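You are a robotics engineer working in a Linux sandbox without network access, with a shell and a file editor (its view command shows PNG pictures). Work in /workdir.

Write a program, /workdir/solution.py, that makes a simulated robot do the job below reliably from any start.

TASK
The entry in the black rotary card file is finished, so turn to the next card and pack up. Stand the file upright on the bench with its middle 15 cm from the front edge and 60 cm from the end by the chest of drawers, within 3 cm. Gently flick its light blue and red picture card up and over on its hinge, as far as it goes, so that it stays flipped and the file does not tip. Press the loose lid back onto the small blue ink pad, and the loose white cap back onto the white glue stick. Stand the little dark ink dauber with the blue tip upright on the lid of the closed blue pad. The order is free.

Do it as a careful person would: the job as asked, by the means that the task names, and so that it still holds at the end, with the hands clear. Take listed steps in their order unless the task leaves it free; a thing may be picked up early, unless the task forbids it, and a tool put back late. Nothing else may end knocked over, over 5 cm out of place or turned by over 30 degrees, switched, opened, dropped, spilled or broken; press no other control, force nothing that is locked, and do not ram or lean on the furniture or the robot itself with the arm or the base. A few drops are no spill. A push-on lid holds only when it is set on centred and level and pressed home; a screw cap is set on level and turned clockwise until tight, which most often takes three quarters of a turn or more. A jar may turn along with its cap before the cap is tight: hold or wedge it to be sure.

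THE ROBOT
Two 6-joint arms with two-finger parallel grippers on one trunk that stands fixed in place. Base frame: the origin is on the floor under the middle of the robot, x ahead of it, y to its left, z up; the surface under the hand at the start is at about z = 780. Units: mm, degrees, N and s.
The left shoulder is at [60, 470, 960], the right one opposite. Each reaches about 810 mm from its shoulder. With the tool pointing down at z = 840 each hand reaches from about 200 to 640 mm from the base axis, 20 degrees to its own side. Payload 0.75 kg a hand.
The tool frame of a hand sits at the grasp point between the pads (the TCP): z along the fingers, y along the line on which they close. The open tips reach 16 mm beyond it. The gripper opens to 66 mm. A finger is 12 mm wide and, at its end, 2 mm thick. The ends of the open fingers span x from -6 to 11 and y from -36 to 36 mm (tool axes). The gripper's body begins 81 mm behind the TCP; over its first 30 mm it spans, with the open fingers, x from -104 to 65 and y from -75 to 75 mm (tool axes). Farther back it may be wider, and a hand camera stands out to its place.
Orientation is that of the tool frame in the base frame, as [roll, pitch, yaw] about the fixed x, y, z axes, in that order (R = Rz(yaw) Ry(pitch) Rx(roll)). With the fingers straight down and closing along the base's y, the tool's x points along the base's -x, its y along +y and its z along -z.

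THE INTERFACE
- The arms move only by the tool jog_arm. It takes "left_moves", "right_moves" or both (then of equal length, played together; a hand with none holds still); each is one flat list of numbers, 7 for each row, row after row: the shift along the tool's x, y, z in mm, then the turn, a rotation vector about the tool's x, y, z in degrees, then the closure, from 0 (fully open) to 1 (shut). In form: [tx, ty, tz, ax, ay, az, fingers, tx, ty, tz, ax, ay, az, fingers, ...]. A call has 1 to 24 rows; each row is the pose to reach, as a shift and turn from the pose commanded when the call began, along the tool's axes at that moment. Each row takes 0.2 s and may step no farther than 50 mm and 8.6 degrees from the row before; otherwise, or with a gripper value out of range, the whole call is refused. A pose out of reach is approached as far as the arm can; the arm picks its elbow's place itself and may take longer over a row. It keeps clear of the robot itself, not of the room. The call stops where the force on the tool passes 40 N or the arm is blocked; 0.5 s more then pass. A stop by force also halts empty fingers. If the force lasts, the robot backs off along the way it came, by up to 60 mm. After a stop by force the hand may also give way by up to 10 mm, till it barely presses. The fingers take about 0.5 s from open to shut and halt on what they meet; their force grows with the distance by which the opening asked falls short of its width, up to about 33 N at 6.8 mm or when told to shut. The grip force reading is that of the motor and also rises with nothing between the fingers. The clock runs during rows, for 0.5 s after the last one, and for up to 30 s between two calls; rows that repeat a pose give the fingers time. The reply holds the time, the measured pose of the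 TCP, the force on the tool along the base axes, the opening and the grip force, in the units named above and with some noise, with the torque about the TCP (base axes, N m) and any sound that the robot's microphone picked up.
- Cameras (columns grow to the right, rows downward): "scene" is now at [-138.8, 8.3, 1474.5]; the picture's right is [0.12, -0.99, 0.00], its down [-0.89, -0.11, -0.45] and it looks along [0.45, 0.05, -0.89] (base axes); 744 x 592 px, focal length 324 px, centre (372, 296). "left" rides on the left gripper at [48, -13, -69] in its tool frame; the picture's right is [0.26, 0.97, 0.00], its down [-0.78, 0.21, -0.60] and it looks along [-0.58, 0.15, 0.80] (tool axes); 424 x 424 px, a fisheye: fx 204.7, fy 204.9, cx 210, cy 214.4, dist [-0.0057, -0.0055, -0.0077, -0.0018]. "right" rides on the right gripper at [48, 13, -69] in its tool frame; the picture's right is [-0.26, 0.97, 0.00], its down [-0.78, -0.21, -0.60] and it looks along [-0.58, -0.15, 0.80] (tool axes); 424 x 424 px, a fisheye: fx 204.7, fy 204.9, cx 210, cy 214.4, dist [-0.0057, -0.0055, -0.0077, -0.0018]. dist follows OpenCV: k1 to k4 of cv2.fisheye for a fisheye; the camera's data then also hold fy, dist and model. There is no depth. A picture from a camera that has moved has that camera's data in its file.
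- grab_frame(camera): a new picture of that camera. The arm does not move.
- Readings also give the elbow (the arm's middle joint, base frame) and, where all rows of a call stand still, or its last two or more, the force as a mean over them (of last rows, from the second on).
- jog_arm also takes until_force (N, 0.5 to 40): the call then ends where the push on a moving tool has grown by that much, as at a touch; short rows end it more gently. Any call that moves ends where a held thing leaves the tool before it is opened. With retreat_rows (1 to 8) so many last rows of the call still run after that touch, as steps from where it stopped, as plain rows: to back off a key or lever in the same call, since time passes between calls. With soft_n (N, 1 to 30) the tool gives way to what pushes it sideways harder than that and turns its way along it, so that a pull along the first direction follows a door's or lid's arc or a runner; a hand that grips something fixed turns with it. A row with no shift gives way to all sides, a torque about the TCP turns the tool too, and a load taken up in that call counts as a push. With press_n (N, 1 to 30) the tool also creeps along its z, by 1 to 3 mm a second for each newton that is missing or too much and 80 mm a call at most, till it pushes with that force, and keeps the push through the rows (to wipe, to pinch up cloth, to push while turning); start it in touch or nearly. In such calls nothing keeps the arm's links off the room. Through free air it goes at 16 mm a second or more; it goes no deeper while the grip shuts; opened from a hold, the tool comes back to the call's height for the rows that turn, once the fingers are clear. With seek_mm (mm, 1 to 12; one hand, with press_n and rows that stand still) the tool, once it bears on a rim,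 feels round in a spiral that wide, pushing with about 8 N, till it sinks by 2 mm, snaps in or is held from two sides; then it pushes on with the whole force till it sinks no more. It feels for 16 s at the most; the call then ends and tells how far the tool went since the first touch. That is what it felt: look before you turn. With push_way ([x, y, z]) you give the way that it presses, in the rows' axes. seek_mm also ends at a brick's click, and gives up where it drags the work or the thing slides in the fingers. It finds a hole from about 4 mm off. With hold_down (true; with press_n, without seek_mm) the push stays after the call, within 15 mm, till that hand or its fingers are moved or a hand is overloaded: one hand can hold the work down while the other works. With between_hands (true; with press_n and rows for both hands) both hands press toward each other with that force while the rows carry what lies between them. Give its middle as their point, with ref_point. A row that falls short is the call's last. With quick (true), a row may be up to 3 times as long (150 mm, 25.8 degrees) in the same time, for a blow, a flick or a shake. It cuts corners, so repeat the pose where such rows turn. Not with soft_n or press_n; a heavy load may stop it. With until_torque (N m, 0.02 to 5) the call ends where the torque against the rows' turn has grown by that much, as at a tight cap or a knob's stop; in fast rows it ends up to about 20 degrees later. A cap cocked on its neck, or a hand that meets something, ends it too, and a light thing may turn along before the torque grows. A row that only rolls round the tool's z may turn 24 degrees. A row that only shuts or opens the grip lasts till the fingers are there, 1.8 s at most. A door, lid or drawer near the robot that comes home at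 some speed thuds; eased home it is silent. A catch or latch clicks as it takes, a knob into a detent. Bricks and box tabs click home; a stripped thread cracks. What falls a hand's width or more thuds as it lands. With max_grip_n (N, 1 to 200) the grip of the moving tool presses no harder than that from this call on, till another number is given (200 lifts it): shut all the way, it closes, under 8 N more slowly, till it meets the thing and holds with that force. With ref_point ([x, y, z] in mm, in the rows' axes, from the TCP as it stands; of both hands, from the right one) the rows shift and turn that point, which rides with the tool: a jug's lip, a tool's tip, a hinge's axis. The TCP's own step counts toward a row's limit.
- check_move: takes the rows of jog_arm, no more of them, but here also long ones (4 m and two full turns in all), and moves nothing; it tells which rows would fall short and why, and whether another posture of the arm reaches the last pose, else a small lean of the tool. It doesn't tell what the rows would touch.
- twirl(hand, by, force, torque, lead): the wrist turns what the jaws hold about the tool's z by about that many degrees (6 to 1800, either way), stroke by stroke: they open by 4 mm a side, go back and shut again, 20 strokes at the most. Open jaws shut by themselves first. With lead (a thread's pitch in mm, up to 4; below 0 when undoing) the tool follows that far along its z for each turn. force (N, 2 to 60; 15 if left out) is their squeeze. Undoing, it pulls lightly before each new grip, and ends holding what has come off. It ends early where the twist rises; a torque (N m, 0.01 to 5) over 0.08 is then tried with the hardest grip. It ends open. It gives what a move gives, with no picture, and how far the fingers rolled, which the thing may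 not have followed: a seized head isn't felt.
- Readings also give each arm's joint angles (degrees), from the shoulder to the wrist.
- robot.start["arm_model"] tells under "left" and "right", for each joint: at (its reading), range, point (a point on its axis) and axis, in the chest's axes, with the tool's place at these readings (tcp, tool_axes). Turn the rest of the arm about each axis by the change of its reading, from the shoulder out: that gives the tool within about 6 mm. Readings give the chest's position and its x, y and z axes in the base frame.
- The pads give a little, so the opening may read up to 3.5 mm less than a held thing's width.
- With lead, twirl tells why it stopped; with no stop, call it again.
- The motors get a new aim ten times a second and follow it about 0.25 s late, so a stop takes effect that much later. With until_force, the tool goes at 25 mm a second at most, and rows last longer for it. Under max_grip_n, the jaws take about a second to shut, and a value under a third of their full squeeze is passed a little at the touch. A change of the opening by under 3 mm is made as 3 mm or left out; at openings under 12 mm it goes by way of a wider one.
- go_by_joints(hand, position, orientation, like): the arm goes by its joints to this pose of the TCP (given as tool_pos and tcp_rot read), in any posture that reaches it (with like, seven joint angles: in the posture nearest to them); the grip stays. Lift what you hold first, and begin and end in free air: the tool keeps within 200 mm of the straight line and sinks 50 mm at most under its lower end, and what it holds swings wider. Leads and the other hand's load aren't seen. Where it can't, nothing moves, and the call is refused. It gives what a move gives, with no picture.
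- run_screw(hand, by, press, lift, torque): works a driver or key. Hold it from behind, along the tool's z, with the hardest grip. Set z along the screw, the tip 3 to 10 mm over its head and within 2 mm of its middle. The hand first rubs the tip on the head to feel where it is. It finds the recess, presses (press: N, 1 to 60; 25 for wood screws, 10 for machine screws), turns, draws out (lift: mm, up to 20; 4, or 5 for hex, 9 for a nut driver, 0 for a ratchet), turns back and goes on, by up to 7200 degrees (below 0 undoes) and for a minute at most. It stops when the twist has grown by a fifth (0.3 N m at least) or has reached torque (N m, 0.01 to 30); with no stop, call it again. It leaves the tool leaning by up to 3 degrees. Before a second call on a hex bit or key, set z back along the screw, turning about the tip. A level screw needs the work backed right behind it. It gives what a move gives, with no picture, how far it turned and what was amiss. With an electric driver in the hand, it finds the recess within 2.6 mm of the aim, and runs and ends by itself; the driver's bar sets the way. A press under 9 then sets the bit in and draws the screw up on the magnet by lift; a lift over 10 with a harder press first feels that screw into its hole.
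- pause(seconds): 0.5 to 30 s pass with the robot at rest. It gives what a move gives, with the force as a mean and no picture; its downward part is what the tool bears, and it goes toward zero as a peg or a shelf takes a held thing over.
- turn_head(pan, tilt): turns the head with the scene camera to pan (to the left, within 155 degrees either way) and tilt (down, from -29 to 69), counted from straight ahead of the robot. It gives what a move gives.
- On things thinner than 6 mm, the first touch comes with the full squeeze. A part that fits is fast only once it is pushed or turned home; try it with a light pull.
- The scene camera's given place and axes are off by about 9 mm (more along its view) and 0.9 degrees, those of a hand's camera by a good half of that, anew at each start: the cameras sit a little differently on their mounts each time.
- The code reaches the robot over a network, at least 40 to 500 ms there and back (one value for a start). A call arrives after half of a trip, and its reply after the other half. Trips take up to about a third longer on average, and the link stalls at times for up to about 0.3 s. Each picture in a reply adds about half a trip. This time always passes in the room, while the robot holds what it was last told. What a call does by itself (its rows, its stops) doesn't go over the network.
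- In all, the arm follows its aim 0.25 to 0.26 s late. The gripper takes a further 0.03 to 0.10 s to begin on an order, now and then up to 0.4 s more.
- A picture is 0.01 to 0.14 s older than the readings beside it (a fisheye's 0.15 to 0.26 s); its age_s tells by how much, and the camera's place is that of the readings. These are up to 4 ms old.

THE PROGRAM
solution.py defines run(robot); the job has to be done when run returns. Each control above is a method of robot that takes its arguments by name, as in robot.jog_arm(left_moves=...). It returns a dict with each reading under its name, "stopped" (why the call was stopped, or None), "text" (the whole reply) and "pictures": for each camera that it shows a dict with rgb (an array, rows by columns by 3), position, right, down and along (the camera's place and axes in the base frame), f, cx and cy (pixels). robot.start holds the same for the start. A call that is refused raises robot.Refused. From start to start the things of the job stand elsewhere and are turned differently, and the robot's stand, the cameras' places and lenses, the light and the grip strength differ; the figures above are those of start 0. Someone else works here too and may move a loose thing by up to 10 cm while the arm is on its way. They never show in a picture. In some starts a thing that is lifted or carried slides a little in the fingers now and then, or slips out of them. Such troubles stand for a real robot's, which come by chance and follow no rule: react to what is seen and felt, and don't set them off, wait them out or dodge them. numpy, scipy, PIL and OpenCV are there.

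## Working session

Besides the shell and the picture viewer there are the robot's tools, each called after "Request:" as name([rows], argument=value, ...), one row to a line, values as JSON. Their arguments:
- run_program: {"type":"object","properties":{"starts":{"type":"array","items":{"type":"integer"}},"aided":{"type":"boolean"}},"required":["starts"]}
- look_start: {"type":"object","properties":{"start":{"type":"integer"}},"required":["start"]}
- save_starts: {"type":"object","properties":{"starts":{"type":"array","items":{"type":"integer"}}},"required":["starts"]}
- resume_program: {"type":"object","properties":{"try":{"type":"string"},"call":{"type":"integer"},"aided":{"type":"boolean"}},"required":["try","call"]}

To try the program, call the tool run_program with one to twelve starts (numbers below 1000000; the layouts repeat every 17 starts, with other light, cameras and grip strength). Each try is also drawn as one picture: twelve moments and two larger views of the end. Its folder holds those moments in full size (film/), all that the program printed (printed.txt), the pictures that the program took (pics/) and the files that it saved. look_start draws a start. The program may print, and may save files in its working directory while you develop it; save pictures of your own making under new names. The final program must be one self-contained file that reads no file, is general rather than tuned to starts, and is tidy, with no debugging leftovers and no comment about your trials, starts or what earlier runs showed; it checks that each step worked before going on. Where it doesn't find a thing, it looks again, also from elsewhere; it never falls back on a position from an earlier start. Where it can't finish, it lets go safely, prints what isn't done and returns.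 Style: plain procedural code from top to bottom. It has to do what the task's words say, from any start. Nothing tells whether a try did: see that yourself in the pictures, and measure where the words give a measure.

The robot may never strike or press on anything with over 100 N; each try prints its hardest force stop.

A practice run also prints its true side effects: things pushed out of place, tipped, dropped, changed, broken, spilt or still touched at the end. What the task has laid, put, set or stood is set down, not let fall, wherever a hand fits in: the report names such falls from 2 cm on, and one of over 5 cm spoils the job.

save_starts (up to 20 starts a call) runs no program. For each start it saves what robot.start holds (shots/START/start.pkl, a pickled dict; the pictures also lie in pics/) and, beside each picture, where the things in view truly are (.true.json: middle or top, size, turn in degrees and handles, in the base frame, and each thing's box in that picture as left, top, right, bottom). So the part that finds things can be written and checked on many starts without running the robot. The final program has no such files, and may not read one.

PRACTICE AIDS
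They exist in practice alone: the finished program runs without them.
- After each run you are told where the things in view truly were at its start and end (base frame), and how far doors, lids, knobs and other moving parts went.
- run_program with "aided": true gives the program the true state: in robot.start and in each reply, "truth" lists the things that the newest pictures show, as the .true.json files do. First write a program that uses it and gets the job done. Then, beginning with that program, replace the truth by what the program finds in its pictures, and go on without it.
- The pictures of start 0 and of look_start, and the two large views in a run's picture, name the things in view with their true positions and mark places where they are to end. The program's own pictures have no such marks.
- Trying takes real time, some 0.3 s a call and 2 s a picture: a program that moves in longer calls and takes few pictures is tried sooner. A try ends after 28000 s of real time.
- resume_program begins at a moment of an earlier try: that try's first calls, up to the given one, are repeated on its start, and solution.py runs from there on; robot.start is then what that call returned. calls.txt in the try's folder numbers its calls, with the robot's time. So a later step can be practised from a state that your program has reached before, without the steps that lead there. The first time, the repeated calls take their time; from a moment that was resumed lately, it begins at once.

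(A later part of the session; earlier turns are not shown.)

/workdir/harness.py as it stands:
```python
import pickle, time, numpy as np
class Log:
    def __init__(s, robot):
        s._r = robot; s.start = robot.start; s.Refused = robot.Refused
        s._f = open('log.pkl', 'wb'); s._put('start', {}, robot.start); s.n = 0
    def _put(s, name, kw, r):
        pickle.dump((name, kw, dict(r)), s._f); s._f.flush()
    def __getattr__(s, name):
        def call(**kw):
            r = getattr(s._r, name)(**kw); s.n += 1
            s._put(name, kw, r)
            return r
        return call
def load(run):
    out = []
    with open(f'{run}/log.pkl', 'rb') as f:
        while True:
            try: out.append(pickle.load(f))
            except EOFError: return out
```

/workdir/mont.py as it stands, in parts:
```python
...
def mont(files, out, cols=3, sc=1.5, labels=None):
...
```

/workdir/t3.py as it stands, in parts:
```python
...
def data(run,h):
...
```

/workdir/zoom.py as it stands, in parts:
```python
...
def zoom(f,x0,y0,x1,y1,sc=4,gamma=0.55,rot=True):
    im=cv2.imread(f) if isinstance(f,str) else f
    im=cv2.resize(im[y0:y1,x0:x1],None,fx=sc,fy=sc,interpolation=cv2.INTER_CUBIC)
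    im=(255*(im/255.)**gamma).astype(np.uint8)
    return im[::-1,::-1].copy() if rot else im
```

```bash
cd /workdir; cat > t4.py <<'E'
exec(open('t3.py').read().split("for run in")[0])
A,D,p0=data('runs/004_start23','left')
for d in D: print(np.round(d['q']).astype(int),'dq',np.round(d['dq']).astype(int),'c-m',np.linalg.solve(d['Jm'],d['e']),'tau',d['tau'],'g',d['g'][1:3])
E
python3 t4.py
```

```text
[  5 -21 107   0  95   5] dq [-48 -43  34   0   9 -48] c-m [ 0.1  -1.25  1.19 -0.48 -0.91  0.16] tau [-0.09  0.46 -2.5   0.03 -2.2   0.08] g [1.89 2.75]
[ 27 -13 135   1  27  57] dq [ 22   8  28   0 -67  53] c-m [ 0.23  0.84  1.   -0.55 -1.7   0.32] tau [-0.31 -2.38 -3.2  -0.03 -0.88  0.04] g [2.45 2.58]
[19 22 84  0 74 83] dq [ -8  34 -51  -1  47  26] c-m [-0.2   0.36 -0.06 -0.07 -0.62  0.19] tau [ 0.37  2.23  6.4  -0.02  3.51 -0.08] g [5.45 2.68]
[33 27 72  0 81 64] dq [ 14   6 -12   0   7 -19] c-m [ 0.28 -0.04  0.58 -0.27 -1.12  0.05] tau [-0.12  1.84  5.59  0.06  3.68  0.04] g [5.92 2.74]
[ 33  13 104   0  64  31] dq [  0 -15  32   0 -16 -33] c-m [ 0.17 -1.19  0.84 -0.17 -1.08 -0.04] tau [ 0.25 -0.05 -5.12 -0.01 -3.15 -0.04] g [4.51 2.45]
[ 16   6 110   0  51  62] dq [-18  -7   5   0 -13  31] c-m [-0.04 -1.38  1.07 -0.42 -1.43  0.34] tau [ 0.53 -0.58 -5.45  0.16 -3.01 -0.06] g [4.11 2.61]
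[27 19 92  0 70 68] dq [ 11  13 -18   0  19   6] c-m [ 0.22  0.5   0.02 -0.07 -0.87  0.23] tau [-0.35  1.59  5.98 -0.25  3.31 -0.05] g [5.16 2.6 ]
[19 29 73  0 79 83] dq [ -8  10 -19   0   9  16] c-m [-0.12  0.13  0.38 -0.24 -1.05  0.27] tau [ 0.37  2.17  6.39  0.01  3.95 -0.02] g [6.03 2.73]
[ 18   6 120   0  40  47] dq [ -1 -23  48   0 -39 -36] c-m [-0.13 -0.88  0.61 -0.11 -1.11 -0.18] tau [ 0.37  0.33 -4.21  0.08 -2.52 -0.02] g [3.86 2.34]
[ 18   6 120   0  40  46] dq [0 0 0 0 0 0] c-m [ 0.02 -0.88  0.66 -0.23 -1.29  0.24] tau [ 0.36  0.81 -1.94  0.06 -1.65 -0.04] g [3.86 2.34]
[ 23  25  81   0  75 -21] dq [  5  19 -39   0  35 -67] c-m [ 0.15  0.37 -0.06 -0.33 -0.86  0.15] tau [-0.26  1.75  5.98  0.05  3.48  0.06] g [5.65 2.66]
[ 24  14 101   0  67 -58] dq [  1 -11  20   0  -8 -37] c-m [ 0.18 -1.55  1.13 -0.25 -1.45 -0.24] tau [-0.21 -0.3  -5.38 -0.07 -3.3   0.03] g [4.66 2.5 ]
[ 14  15 100   0  65 -96] dq [-10   2  -1   0  -1 -38] c-m [-0.    0.6  -0.31 -0.37 -0.93  0.11] tau [0.31 1.42 5.52 0.15 3.38 0.03] g [4.8  2.52]
[ 16  12 104   0  65 -84] dq [ 1 -3  4  0  0 12] c-m [ 0.23 -1.38  1.05 -0.28 -1.15  0.34] tau [-0.32  0.06 -5.07 -0.26 -3.72 -0.07] g [4.54 2.49]
[ 23  11 115   1  40 -68] dq [  7  -2  11   1 -25  16] c-m [ 0.3  -0.94  0.74 -0.79 -1.28  0.96] tau [-0.48 -0.03 -5.04 -0.05 -2.77  0.04] g [4.28 2.36]
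[ 35   5 117   0  30 -15] dq [ 12  -6   1   0 -10  52] c-m [ 0.17 -1.16  0.91 -0.36 -1.75  0.29] tau [-0.71  1.37 -2.06 -0.09 -1.25  0.05] g [4.   2.57]
[ 28  27  84   0  70 -20] dq [ -7  22 -33   0  40  -5] c-m [-0.11  0.51 -0.25 -0.33 -0.59 -0.  ] tau [-0.15  1.55  5.76  0.05  3.41  0.07] g [5.72 2.59]
[ 22  41  53   0  87 -90] dq [ -5  14 -31   0  17 -69] c-m [ 0.02 -0.23  0.7  -0.31 -1.28 -0.02] tau [0.55 3.62 7.41 0.13 5.16 0.01] g [6.8  2.78]
[ 22  41  53   0  87 -90] dq [0 0 0 0 0 0] c-m [ 0.04 -0.23  0.77 -0.3  -1.24  0.1 ] tau [ 0.44  2.42  6.07  0.07  4.61 -0.02] g [6.8  2.78]
[ 30   9 118   1  25 -81] dq [  8 -32  65   0 -62   9] c-m [ 0.23 -0.93  0.96 -0.8  -1.94  1.05] tau [-0.22  0.27 -4.37 -0.   -2.15  0.02] g [4.2  2.45]
[ 28  14 103   0  49 -19] dq [ -2   5 -16  -1  24  62] c-m [-0.06  0.7  -0.18 -0.19 -0.95  0.33] tau [ 0.38  1.5   5.94 -0.    3.07 -0.09] g [4.74 2.6 ]
[ 20  -3 128   1  27 -46] dq [ -8 -16  25   1 -23 -27] c-m [ 0.06 -0.86  1.2  -0.77 -1.86  0.74] tau [-0.16  0.17 -4.6  -0.11 -2.27 -0.06] g [3.26 2.5 ]
[ 12 -11 127   0  37 -44] dq [-8 -9 -1 -1 10  2] c-m [-0.28 -0.94  0.22 -0.07 -1.43 -0.  ] tau [0.29 3.53 3.78 0.16 0.83 0.03] g [2.73 2.72]
[ 25  10 109   0  46   2] dq [ 13  21 -17   0  10  47] c-m [ 0.21  0.78 -0.35 -0.2  -0.91  0.3 ] tau [-0.18  1.03  5.27 -0.18  2.72 -0.08] g [4.37 2.52]
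[ 28  17 101   1  33  71] dq [  4   7  -9   0 -13  68] c-m [ 0.18  0.72 -0.45 -0.46 -1.1   0.54] tau [-0.21  0.97  5.16  0.06  3.    0.08] g [5.11 2.69]
[21 26 74  0 81 25] dq [ -7   9 -27   0  48 -45] c-m [-0.05  0.22  0.2  -0.4  -1.   -0.09] tau [0.55 2.49 6.63 0.38 3.93 0.08] g [5.8  2.72]
[12 26 73  0 83 81] dq [-9  0 -1  0  2 55] c-m [-0.14 -0.51  0.41 -0.2  -1.14  0.12] tau [ 0.38  2.75  5.58  0.25  2.9  -0.  ] g [5.83 2.75]
[12 26 73  0 83 80] dq [0 0 0 0 0 0] c-m [ 0.04 -0.54  0.53 -0.31 -1.16  0.32] tau [0.28 1.73 3.05 0.01 1.65 0.  ] g [5.83 2.75]
[12 35 73  0 74 35] dq [  0   9   0   0  -9 -45] c-m [ 0.12  0.22 -0.01 -0.37 -1.06  0.05] tau [ 0.09  1.77  5.75 -0.04  4.07  0.04] g [6.3  2.64]
[ 14   8 104   0  54 -19] dq [  2 -26  32   0 -20 -54] c-m [ 0.04 -1.32  0.93 -0.24 -1.28  0.16] tau [ 0.27 -0.15 -5.17  0.03 -3.05 -0.04] g [4.37 2.66]
[ 26  11 107   0  47  46] dq [12  2  3  0 -7 64] c-m [ 0.01  0.61  0.9  -0.06 -1.5   0.05] tau [-0.57 -2.57 -2.76 -0.16 -0.61  0.  ] g [4.47 2.58]
[23 18 89  0 59 15] dq [ -3   8 -18   0  11 -31] c-m [-0.19  0.4   0.17 -0.17 -1.12 -0.13] tau [0.39 1.91 6.3  0.1  3.51 0.  ] g [5.27 2.76]
[ 26  12 103   0  66  57] dq [ 3 -6 14  0  8 42] c-m [ 0.17 -1.3   0.99 -0.05 -0.9   0.28] tau [-0.26 -0.2  -5.51 -0.27 -3.9  -0.1 ] g [4.55 2.51]
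[33 19 83  0 79 84] dq [  7   7 -20   0  12  27] c-m [ 0.09  0.27  0.04 -0.16 -0.73  0.33] tau [-0.4   1.59  5.69 -0.1   3.32  0.  ] g [5.3  2.73]
[32 16 90  0 75 20] dq [ -1  -3   7   0  -3 -64] c-m [-0.05 -1.51  1.   -0.09 -1.16 -0.28] tau [ 0.23 -0.84 -5.87  0.22 -3.58  0.04] g [5.   2.64]
[35 32 68  0 81 62] dq [  4  16 -22   0   5  42] c-m [ 0.14  0.14  0.28 -0.08 -0.91  0.39] tau [-0.29  2.73  7.09 -0.04  4.49  0.  ] g [6.24 2.74]
[35 32 67  0 81 63] dq [0 0 0 0 0 0] c-m [ 0.12 -0.11  0.7  -0.08 -1.3  -0.02] tau [ 0.17  2.17  6.43 -0.02  4.22 -0.06] g [6.26 2.74]
[39 14 88 -4 61 10] dq [  3 -19  20  -4 -20 -52] c-m [ 0.06 -1.86  1.2   0.04 -1.17 -0.19] tau [ 0.33 -0.31 -5.46 -0.13 -3.6  -0.07] g [4.99 2.86]
[  5 -21 107   0  95   5] dq [-34 -35  20   4  33  -5] c-m [-0.32 -0.87  1.36 -0.33 -0.76 -0.25] tau [ 0.02 -0.64 -4.36  0.11 -2.48  0.04] g [1.86 2.76]
```

```bash
cd /workdir; cat > t5.py <<'E'
from dev import *; from harness import load; from mont import mont; from zoom import zoom
ims=[]
for run in ('runs/004_start20','runs/004_start23'):
  L=load(run)
  for h in ('left','right'):
    O=[];C=[]
    for n,kw,r in L:
        if 'clock' in r: last=r
        if n=='grab_frame' and h in r['pictures']: (O if last[h+'_width']>60 else C).append(r['pictures'][h]['rgb'][...,::-1])
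    for S in (O,C):
        m=np.percentile(np.array(S),80,axis=0).astype(np.uint8)
        ims.append(zoom(m,90,130,340,330,2.5,0.5,False))
mont(ims,'v/a.png',2,1.0)
mont(ims[:4],'v/b.png',2,1.3)
E
python3 t5.py
```

```text
(no output)
```

View /workdir/v/b.png

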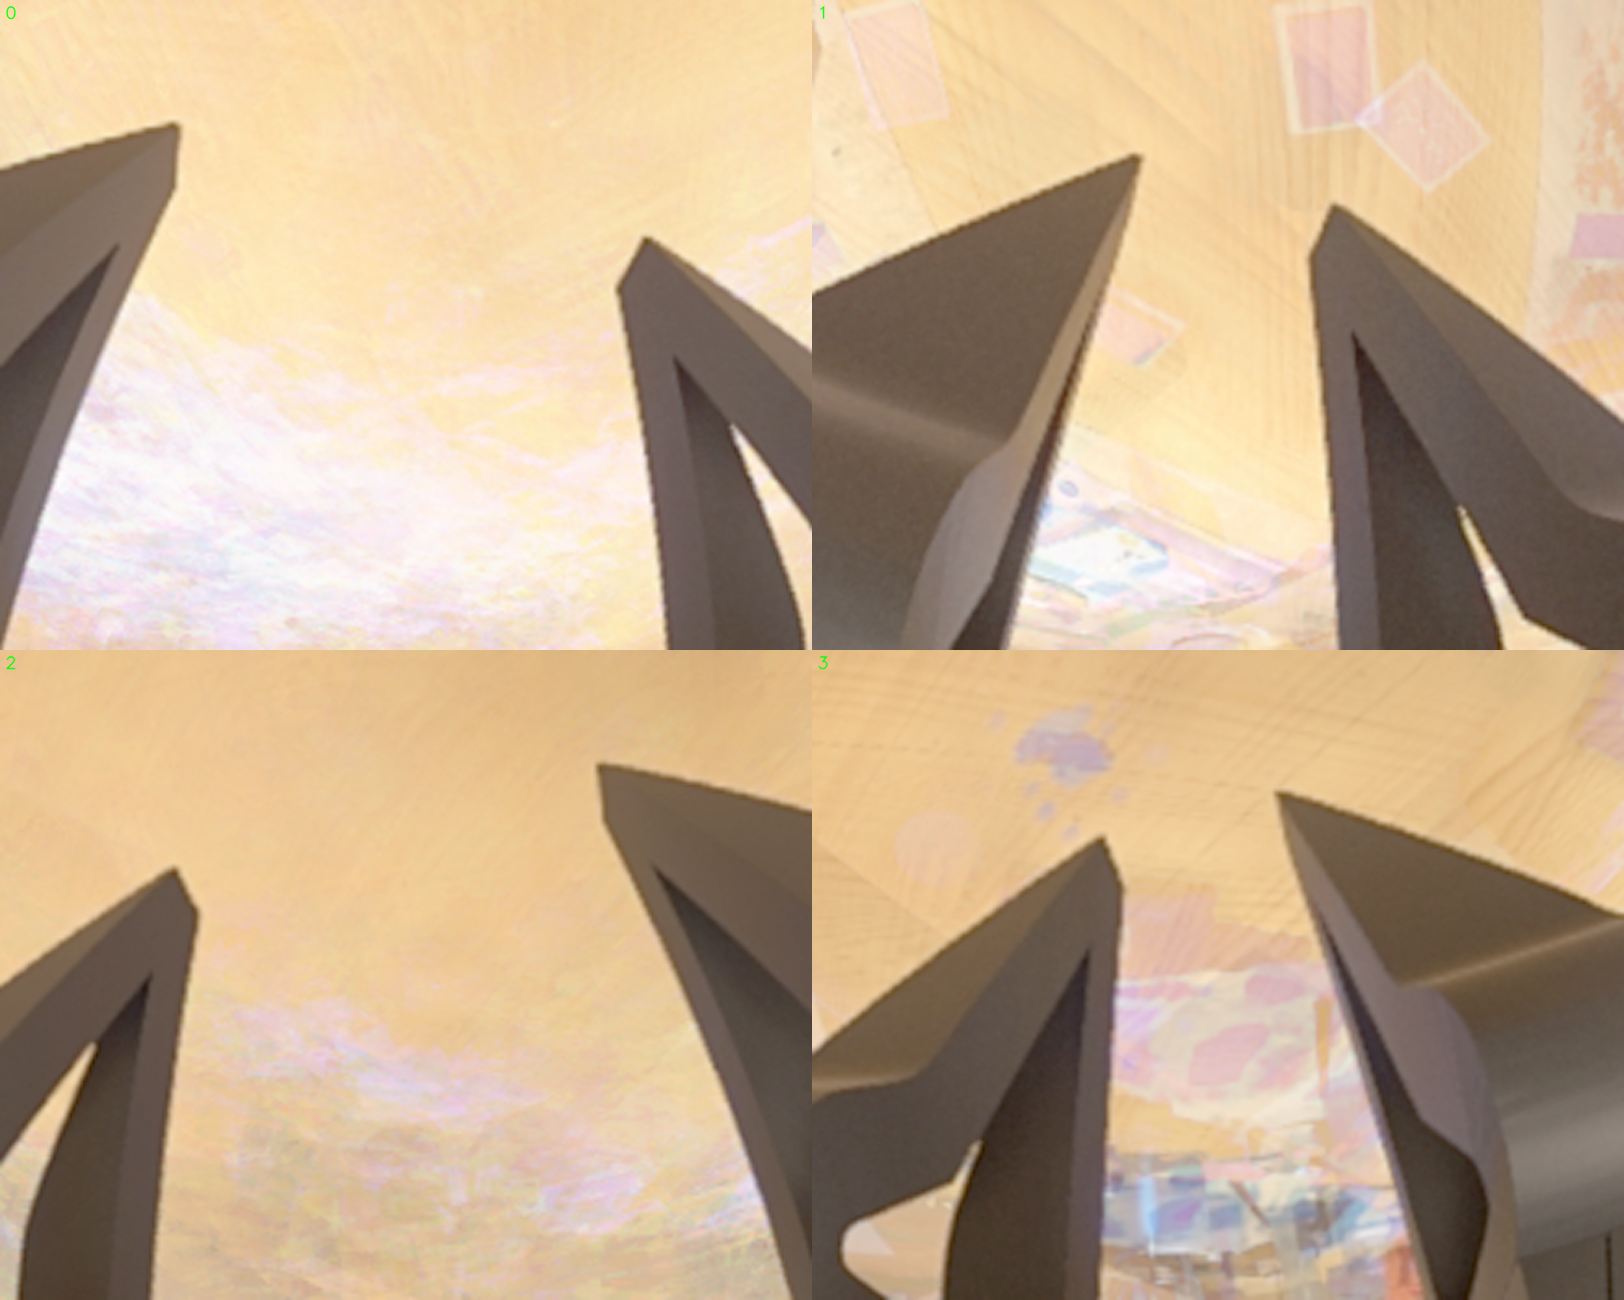

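```bash
cd /workdir; head -c 1500 runs/004_start23/calls.txt; echo; cat runs/004_start23/pics/007_left.json | head -c 1500; echo; python3 -c "
from harness import load
L=load('runs/004_start23')
print(L[0][2]['arm_model']['left'])
print(L[0][2]['arm_model']['right'])
print({k:v for k,v in L[6][2]['pictures']['left'].items() if k!='rgb'})
print(L[5][2]['text'])
print(L[0][2].keys())
"; ls runs/004_start23/film | head -20
```

```text
1 2.5 s jog_arm
2 5.6 s jog_arm
3 7.1 s turn_head
4 7.5 s grab_frame
5 10.3 s jog_arm
6 10.7 s grab_frame
7 13.1 s jog_arm
8 13.4 s grab_frame
9 15.7 s jog_arm
10 16.0 s grab_frame
11 18.3 s jog_arm
12 18.6 s grab_frame
13 21.3 s jog_arm
14 21.6 s grab_frame
15 23.5 s jog_arm
16 23.8 s grab_frame
17 25.8 s jog_arm
18 26.2 s grab_frame
19 28.4 s jog_arm
20 28.8 s grab_frame
21 30.4 s jog_arm
22 30.8 s grab_frame
23 34.0 s jog_arm
24 34.4 s grab_frame
25 36.6 s jog_arm
26 37.0 s grab_frame
27 39.0 s jog_arm
28 39.3 s grab_frame
29 41.0 s jog_arm
30 41.3 s grab_frame
31 43.2 s jog_arm
32 43.5 s grab_frame
33 46.0 s jog_arm
34 46.3 s grab_frame
35 48.5 s jog_arm
36 48.8 s grab_frame
37 51.9 s jog_arm
38 52.2 s grab_frame
39 53.8 s jog_arm
40 54.2 s grab_frame
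41 56.2 s jog_arm
42 56.6 s grab_frame
43 59.6 s jog_arm
44 60.0 s grab_frame
45 62.0 s jog_arm
46 62.4 s grab_frame
47 64.2 s jog_arm
48 64.6 s grab_frame
49 66.8 s jog_arm
50 67.2 s grab_frame
51 70.2 s jog_arm
52 70.5 s grab_frame
53 73.2 s jog_arm
54 73.5 s grab_frame
55 76.6 s jog_arm
56 76.9 s grab_frame
57 78.6 s jog_arm
58 78.9 s grab_frame
59 81.4 s jog_arm
60 81.7 s grab_frame
61 84.6 s jog_arm
62 84.9 s grab_frame
63 87.6 s jog_arm
64 87.9 s grab_frame
65 90.0 s jog_arm
66 90.3 s grab_frame
67 92.8 s jog_arm
68 93.1 s grab_frame
69 95.0 s jog_arm
70 95.3 s grab_frame
71 98.1 s jog_arm
72 98.5 s grab_frame
73 100.7 s jog_arm
74 101.1 s grab_frame
75 102.7 s jog_arm
76 103.0 s grab_frame
77 105.7 s jog_arm
78 108.5 
{"position": [302.7, 291.5, 984.4], "right": [-0.5968, 0.6434, -0.4795], "down": [0.2704, 0.7239, 0.6347], "along": [0.7555, 0.2492, -0.6059], "f": 204.7, "cx": 210.0, "cy": 214.4, "fy": 204.9, "dist": [-0.0057, -0.0055, -0.0077, -0.0018], "model": "fisheye", "age_s": 0.214}
{'at': [52.83, 21.46, 0.0, 73.66, 0.02, 85.76, 52.74], 'range': [[-175.0, 175.0], [-104.0, 70.0], [0.0, 0.0], [2.0, 178.0], [-175.0, 175.0], [-105.0, 126.0], [-175.0, 175.0]], 'point': [[60.0, 470.0, -48.1], [60.0, 470.0, 0.0], [60.0, 470.0, 0.0], [159.8, 338.4, 257.4], [280.1, 179.6, 239.6], [340.3, 100.3, 230.7], [339.3, 101.5, 125.9]], 'axis': [[0.0, 0.0, -1.0], [0.7969, 0.6041, 0.0], [0.0, 0.0, 0.0], [0.7969, 0.6041, 0.0], [-0.6017, 0.7937, 0.0892], [0.7969, 0.6042, -0.0003], [0.0095, -0.0121, 0.9999]], 'slides': [False, False, False, False, False, False, False], 'tcp': [338.5, 102.7, 30.9], 'tool_axes': [[-1.0, 0.0007, 0.0087], [0.0008, 0.9999, 0.0121], [-0.0087, 0.0121, -0.9999]]}
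{'at': [42.02, 13.65, 0.0, 85.19, 0.03, 81.96, 41.92], 'range': [[-175.0, 175.0], [-104.0, 70.0], [0.0, 0.0], [2.0, 178.0], [-175.0, 175.0], [-105.0, 126.0], [-175.0, 175.0]], 'point': [[60.0, -470.0, -48.0], [60.0, -470.0, 0.0], [60.0, -470.0, 0.0], [155.6, -383.9, 277.5], [302.4, -251.6, 246.7], [375.8, -185.4, 231.4], [374.7, -186.4, 126.6]], 'axis': [[0.0, 0.0, 1.0], [-0.6694, 0.7429, 0.0], [0.0, 0.0, 0.0], [-0.6694, 0.7429, 0.0], [0.7341, 0.6614, -0.1537], [-0.6693, 0.743, 0.0005], [-0.0106, -0.009, -0.9999]], 'slides': [False, False, False, False, False, False, False], 'tcp': [373.8, -187.2, 31.6], 'tool_axes': [[-1.0, -0.0009, 0.0098], [-0.0009, 1.0, -0.0089], [-0.0098, -0.009, -0.9999]]}
{'position': array([302.7, 291.5, 984.4]), 'right': array([-0.5968,  0.6434, -0.4795]), 'down': array([0.2704, 0.7239, 0.6347]), 'along': array([ 0.7555,  0.2492, -0.6059]), 'f': 204.7, 'cx': 210.0, 'cy': 214.4, 'fy': 204.9, 'dist': array([-0.0057, -0.0055, -0.0077, -0.0018]), 'model': 'fisheye', 'age_s': 0.214}
clock: 10.3
left_tool_pos: [367.0, 311.4, 932.1]
left_tcp_rot: [-153.7, 15.3, -145.8]
left_force: [2.6, -0.4, 7.6]
left_moment: [0.11, 0.3, 0.02]
left_width: 66.0
left_grip_force: 0.0
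left_joint angles: [27.2, -12.7, 0.0, 135.2, 0.6, 27.5, 57.2]
left_elbow: [53.0, 474.1, 1265.9]
right_tool_pos: [302.3, -449.9, 1081.9]
right_tcp_rot: [179.7, -1.0, -180.0]
right_force: [6.5, 1.3, 0.8]
right_moment: [0.06, -0.24, -0.04]
right_width: 66.0
right_grip_force: 0.1
right_joint angles: [4.5, -21.2, 0.0, 107.3, 0.4, 94.9, 4.4]
right_elbow: [7.1, -474.2, 1261.1]
left joints allow a turn about the tool's z of: [230.0, -120.0]
chest position: [0.0, 0.1, 960.0]
chest axes: [[1.0, 0.0, 0.0], [0.0, 1.0, 0.0], [0.0, 0.0, 1.0]]
head pan, tilt: [0.1, 52.1]
dict_keys(['stopped', 'text', 'clock', 'left_tool_pos', 'left_tcp_rot', 'left_force', 'left_moment', 'left_width', 'left_grip_force', 'left_joint angles', 'left_elbow', 'right_tool_pos', 'right_tcp_rot', 'right_force', 'right_moment', 'right_width', 'right_grip_force', 'right_joint angles', 'right_elbow', 'chest position', 'chest axes', 'head pan, tilt', 'truth', 'pictures', 'arm_model'])
00_0s.png
01_13s.png
02_29s.png
03_39s.png
04_60s.png
05_79s.png
06_95s.png
07_115s.png
08_137s.png
09_154s.png
10_184s.png
11_210s.png
```

```bash
cd /workdir; mkdir -p p; cat > p/a_base.py <<'E'
import numpy as np
import cv2
from scipy.spatial.transform import Rotation

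BENCH = 780.0
UP = np.array([0.0, 0.0, 1.0])
SIDE = {'left': 1, 'right': -1}
LOW = np.array([-170.0, -100, 14, -140, 16, -168])
HIGH = np.array([170.0, 68, 165, 140, 122, 168])

W = {}


class Trouble(Exception):
    """A step did not work out."""


# ---------------------------------------------------------------- geometry

def turn(vector):
    return cv2.Rodrigues(np.radians(np.asarray(vector, float)))[0]


def rotvec(R):
    return Rotation.from_matrix(R).as_rotvec(degrees=True)


def rz(a):
    c, s = np.cos(np.radians(a)), np.sin(np.radians(a))
    return np.array([[c, -s, 0], [s, c, 0], [0, 0, 1.0]])


def ry(a):
    c, s = np.cos(np.radians(a)), np.sin(np.radians(a))
    return np.array([[c, 0, s], [0, 1.0, 0], [-s, 0, c]])


def heading(a):
    return rz(a)[:, 0]


def bearing(v):
    return np.degrees(np.arctan2(v[1], v[0]))


def wrap(a, period=360):
    return (a + period / 2) % period - period / 2


def norm(v):
    return np.linalg.norm(v, axis=-1)


def pointing(yaw, tilt=0):
    """Tool axes with the camera behind the fingers as seen along yaw, and the fingers leaning that way by tilt."""
    return rz(yaw) @ ry(180 - tilt)


# ---------------------------------------------------------------- the arms

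def forward(h, q):
    """TCP, tool axes, and each joint's axis and a point on it."""
    a = W[h]
    base = rz(q[0])
    elbow = a['shoulder'] + a['links'][0] * (base @ ry(q[1] + a['crank']))[:, 2]
    forearm = base @ ry(q[1] + q[2])
    wrist = elbow + a['links'][1] * forearm[:, 2]
    rolled = forearm @ rz(q[3])
    R = rolled @ ry(q[4]) @ rz(q[5])
    axes = np.array([UP, base[:, 1], base[:, 1], forearm[:, 2], rolled[:, 1], R[:, 2]])
    points = np.array([a['shoulder'], a['shoulder'], elbow, wrist, wrist, wrist])
    return wrist + a['links'][2] * R[:, 2], R, axes, points


def inverse(h, p, R):
    """Joint angles for a pose, or None where it is out of the range that is used here."""
    a = W[h]
    upper, fore, hand = a['links']
    w = p - hand * R[:, 2] - a['shoulder']
    r, d = np.hypot(w[0], w[1]), norm(w)
    if not 150 < d < upper + fore - 8:
        return None
    lean = np.arctan2(r, w[2]) - np.arccos((upper ** 2 + d * d - fore ** 2) / (2 * upper * d))
    slope = np.degrees(np.arctan2(r - upper * np.sin(lean), w[2] - upper * np.cos(lean)))
    lean = np.degrees(lean) - a['crank']
    M = (rz(bearing(w)) @ ry(slope)).T @ R
    q = np.array([bearing(w), lean, slope - lean, bearing(M[:2, 2]),
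                  np.degrees(np.arccos(np.clip(M[2, 2], -1, 1))), bearing([-M[2, 0], M[2, 1]])])
    return q if np.all(q > LOW) and np.all(q < HIGH) else None


def jacobian(p, axes, points):
    """Shift (mm) and turn (degrees) of a point on the tool for one degree of each joint."""
    return np.vstack([np.radians(np.cross(axes, p - points)).T, axes.T])


def take_readings(reply):
    W['reply'] = reply
    for h, s in SIDE.items():
        q = np.array(reply[h + '_joint angles'], float)[[0, 1, 3, 4, 5, 6]] * [-s, 1, 1, -s, 1, -s]
        p, R, axes, points = forward(h, q)
        read = Rotation.from_euler('xyz', reply[h + '_tcp_rot'], degrees=True).as_matrix()
        weight = np.repeat([0.4, 1.0], 3)
        J = jacobian(p, axes, points) * weight[:, None]
        miss = np.r_[reply[h + '_tool_pos'] - p, rotvec(read @ R.T)] * weight
        W[h]['q'] = q + np.linalg.solve(J.T @ J + np.eye(6), J.T @ miss)
        W[h]['width'] = float(reply[h + '_width'])


def set_up(robot):
    W.clear()
    W.update(robot=robot, things={})
    for h, s in SIDE.items():
        model = robot.start['arm_model'][h]
        at = np.array(model['point'], float) + robot.start['chest position']
        tcp = np.array(model['tcp'], float) + robot.start['chest position']
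        upper = at[3] - at[1]
        W[h] = dict(
            shoulder=at[1], links=(norm(upper), norm(at[5] - at[3]), norm(tcp - at[5])),
            crank=np.degrees(np.arctan2(np.dot(np.cross(UP, upper), model['axis'][1]), upper[2])) - model['at'][1],
            error=np.zeros(13), grip=0.0, held=None, views=[], matches=[], tips=[],
            way=np.zeros(6), lag=np.zeros((6, 2)), lag_spread=np.array([np.diag([0.3, 0.15]) ** 2] * 6))
    take_readings(robot.start)


def tool(h, q=None):
    """True pose of the tool for joint readings, by the calibration so far."""
    a = W[h]
    p, R = forward(h, (a['q'] if q is None else q) + a['error'][:6])[:2]
    return p + a['error'][12] * UP, R


def joints_for(h, p, R):
    """Joint readings at which the tool truly has this pose, or None."""
    q = inverse(h, p - W[h]['error'][12] * UP, R)
    return None if q is None else q - W[h]['error'][:6]


def lead(h, q, way):
    """How far the command must lie from a joint angle to bring the joint there, against weight and friction."""
    p, R, axes, points = forward(h, q)
    out = (np.array([points[2], points[3], p - 120 * R[:, 2]]) - points[0]) @ heading(q[0])
    load = out @ [0.0074, 0.0034, 0.0059]
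    sag = np.array([0, 0.55 - 0.18 * load, 0.3, 0, 0, 0])
    band = np.array([0.13, 0.48 + 0.1 * load, 0.45, 0.2, 0.2, 0.2])
    return sag + W[h]['lag'][:, 0] + way * (band + W[h]['lag'][:, 1])


def send(h, commands, grips, **options):
    """Play joint commands as rows of jog_arm."""
    a = W[h]
    poses, rows = [], []
    p0, R0 = a['command']
    for q, grip in zip(commands, grips):
        p, R = forward(h, q)[:2]
        w = rotvec(R0.T @ R)
        n = int(max(norm(p - p0) / 48, norm(w) / 8.3)) + 1
        poses += [(p0 + (p - p0) * k / n, R0 @ turn(w * k / n), grip) for k in range(1, n + 1)]
        p0, R0 = p, R
    for first in range(0, len(poses), 24):
        p0, R0 = a['command']
        rows = [np.r_[(p - p0) @ R0, rotvec(R0.T @ R), grip] for p, R, grip in poses[first:first + 24]]
        reply = W['robot'].jog_arm(**{h + '_moves': np.ravel(rows).tolist()}, **options)
        take_readings(reply)
        *a['command'], a['grip'] = poses[first:first + 24][-1]
        if reply['stopped']:
            a['lost'] = True
            raise Trouble('the %s arm was stopped: %s' % (h, reply['stopped']))
    a['aim'] = commands[-1]


def follow(h, path, grip=None, rest=1, learn=True):
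    """Move along a list of joint readings, one for each row, with the friction made up for."""
    a = W[h]
    before, last, way, commands = a['q'], a['q'], a['way'].copy(), []
    idle = np.abs(np.array(path) - before).max(0) < 0.035
    for q in path:
        way = np.where(~idle & (np.abs(q - last) > 0.004), np.sign(q - last), way)
        commands.append(np.where(idle, a['aim'], q + lead(h, q, way)))
        last = q
    commands += commands[-1:] * rest
    send(h, commands, [a['grip'] if grip is None else grip] * len(commands))
    a['way'] = way
    travel = np.abs(a['q'] - before)
    for j in np.flatnonzero(~idle & learn):
        short = path[-1][j] - a['q'][j] + (0.08 * way[j] if travel[j] < 0.03 else 0)
        P, H = a['lag_spread'][j], np.array([1, way[j]])
        P += np.diag([0.03 + 0.25 * min(travel.max() / 25, 1), 0.03]) ** 2
        gain = P @ H / (H @ P @ H + (0.04 + 0.15 * min(travel[j] / 15, 1)) ** 2)
        a['lag'][j] += gain * short
        P -= np.outer(gain, H @ P)
    a['lag'][:, 1] = np.clip(a['lag'][:, 1], -0.2, 0.4)


def eased(n):
    """Fractions of a way, row by row, with a soft start and a softer end."""
    t = np.arange(1, n + 1) / n
    return t * t * (6 - 8 * t + 3 * t * t)


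def straight(h, start, end, step):
    """Joint readings along a straight way between two poses, or None where it cannot be followed."""
    (p0, R0), (p1, R1) = start, end
    w = rotvec(R1 @ R0.T)
    n = int(1.8 * max(norm(p1 - p0) / step, norm(w) / min(7, step / 3))) + 1
    path = [joints_for(h, p0 + (p1 - p0) * t, turn(w * t) @ R0) for t in np.r_[0, eased(n)]]
    if any(q is None for q in path) or np.abs(np.diff(path, axis=0)).max() > 25:
        return None
    return path[1:]


def move(h, p, R=None, step=30, within=None, **options):
    """Go straight to a true pose; with within (mm), creep on till the tool is that near."""
    R = tool(h)[1] if R is None else R
    for _ in range(8):
        path = straight(h, tool(h), (p, R), step)
        if path is None:
            raise Trouble('the %s hand cannot reach %s' % (h, np.round(p)))
        follow(h, path, **options)
        at, axes = tool(h)
        if within is None or (norm(at - p) < within and norm(rotvec(axes @ R.T)) < 0.3 + within / 2):
            return


def swing(h, q, **options):
    """Go to joint readings by the joints."""
    q0 = W[h]['q']
    (p0, R0), (p1, R1) = tool(h), tool(h, q)
    n = int(1.8 * max(norm(p1 - p0) / 42, norm(rotvec(R1 @ R0.T)) / 7.5, np.abs(q - q0).max() / 9)) + 1
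    follow(h, [q0 + (q - q0) * t for t in eased(n)], **options)


def anchor(h, q):
    """Go to joint readings by an absolute command, after which the commanded pose is known."""
    a = W[h]
    a['way'] = np.sign(q - a['q'])
    a['aim'] = q + lead(h, q, a['way'])
    a['command'] = p, R = forward(h, a['aim'])[:2]
    s = SIDE[h]
    take_readings(W['robot'].go_by_joints(
        hand=h, position=p.tolist(), orientation=Rotation.from_matrix(R).as_euler('xyz', degrees=True).tolist(),
        like=np.insert(q * [-s, 1, 1, -s, 1, -s], 2, 0).tolist()))
    a['lost'] = False
E
cat > solution.py <<'E'
import sys; sys.path.insert(0,'/workdir')
exec(open('/workdir/p/a_base.py').read())
from harness import Log
import pickle, time
np.set_printoptions(precision=2, suppress=True, linewidth=170)
REC=[]
_follow=follow
def follow(h,path,**k):
    a=W[h]; b=a['q'].copy(); t=time.time(); _follow(h,path,**k)
    REC.append(dict(h=h,before=b,path=path,q=a['q'].copy(),aim=a['aim'].copy(),way=a['way'].copy(),lag=a['lag'].copy(),F=W['reply'][h+'_force']))
    print(h,len(path),'dq',a['q']-b,'err',a['q']-path[-1],'tcp',tool(h)[0]-tool(h,path[-1])[0],round(time.time()-t,1))
def run(robot):
    robot=Log(robot); set_up(robot); rng=np.random.default_rng(int(W['left']['q'][0]*100)%1000)
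    for h,s in SIDE.items():
        q=joints_for(h,np.array([300,450*s,1080.]),pointing(0)); anchor(h,q); print(W['reply']['text'],W[h]['aim']-W[h]['q'],W[h]['way'])
    for h,s in SIDE.items():
        for k in range(5):
            while True:
                p=np.array([rng.uniform(360,570),s*rng.uniform(50,420),rng.uniform(920,950)])
                rad=bearing(p-W[h]['shoulder']); R=turn(-rng.choice([0,15,30])*heading(rad+90))@pointing(rad+rng.uniform(-90,90))
                if joints_for(h,p,R) is not None and joints_for(h,p+40*UP,R) is not None: break
            print('---',p); swing(h,joints_for(h,p+40*UP,R))
            print('down'); move(h,p,R,step=12,within=0.5)
            print('side'); p=p+np.r_[rng.normal(0,1.5,2),-2]; move(h,p,R,step=5,within=0.5)
            print('last'); move(h,p-6*UP,R,step=3)
        swing(h,joints_for(h,np.array([300,450*s,1080.]),pointing(0)))
    pickle.dump(REC,open('rec.pkl','wb'))
E
python3 - <<'E'
exec(open('p/a_base.py').read())
from harness import load
np.set_printoptions(precision=2, suppress=True, linewidth=170)
class Rb: pass
for run in ('runs/004_start23','runs/004_start20'):
  L=load(run); r=Rb(); r.start=L[0][2]; set_up(r)
  for h in SIDE:
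    print(W[h]['shoulder'],W[h]['links'],W[h]['crank']); E=[];Q=[]
    for n,k,x in L:
        if 'clock' in x:
            take_readings(x); p,R=tool(h); s=SIDE[h]
            E.append(np.r_[p-x[h+'_tool_pos'],rotvec(R@Rotation.from_euler('xyz',x[h+'_tcp_rot'],degrees=True).as_matrix().T),W[h]['q']-np.array(x[h+'_joint angles'])[[0,1,3,4,5,6]]*[-s,1,1,-s,1,-s]])
            q=inverse(h,p,R); assert q is None or np.abs(q-W[h]['q']).max()<1e-6
    print(np.mean(E,0),np.std(E,0))
E
```

```text
[ 60.  470.1 960. ] (np.float64(305.8322415965983), np.float64(299.9745822565639), np.float64(199.8225212532362)) 11.226340528652493
[-0.01  0.04 -0.   -0.01  0.01 -0.02 -0.01 -0.   -0.02 -0.01 -0.02 -0.02] [0.04 0.03 0.03 0.03 0.02 0.02 0.02 0.03 0.03 0.03 0.02 0.02]
[  60.  -469.9  960. ] (np.float64(305.87386289122514), np.float64(300.02583222116056), np.float64(199.81811729670568)) 11.223727206283703
[ 0.02  0.02  0.02 -0.01  0.02  0.01 -0.01 -0.01  0.01  0.   -0.01  0.01] [0.04 0.03 0.03 0.02 0.03 0.02 0.03 0.03 0.02 0.02 0.02 0.02]
[ 59.9 470.  960. ] (np.float64(305.88803507165824), np.float64(300.0438301315326), np.float64(199.7136450020379)) 11.223573628055377
[-0.02  0.01  0.04  0.01  0.02 -0.01  0.01  0.02 -0.   -0.01 -0.03 -0.01] [0.05 0.04 0.04 0.03 0.03 0.02 0.02 0.03 0.03 0.03 0.03 0.02]
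[  59.9 -470.   960. ] (np.float64(305.8680434435739), np.float64(300.0086832076698), np.float64(199.7181263681392)) 11.225606808581738
[-0.03 -0.02  0.01  0.    0.01  0.02 -0.01  0.01 -0.02  0.   -0.03  0.02] [0.04 0.04 0.03 0.03 0.02 0.02 0.03 0.03 0.02 0.02 0.02 0.02]
```

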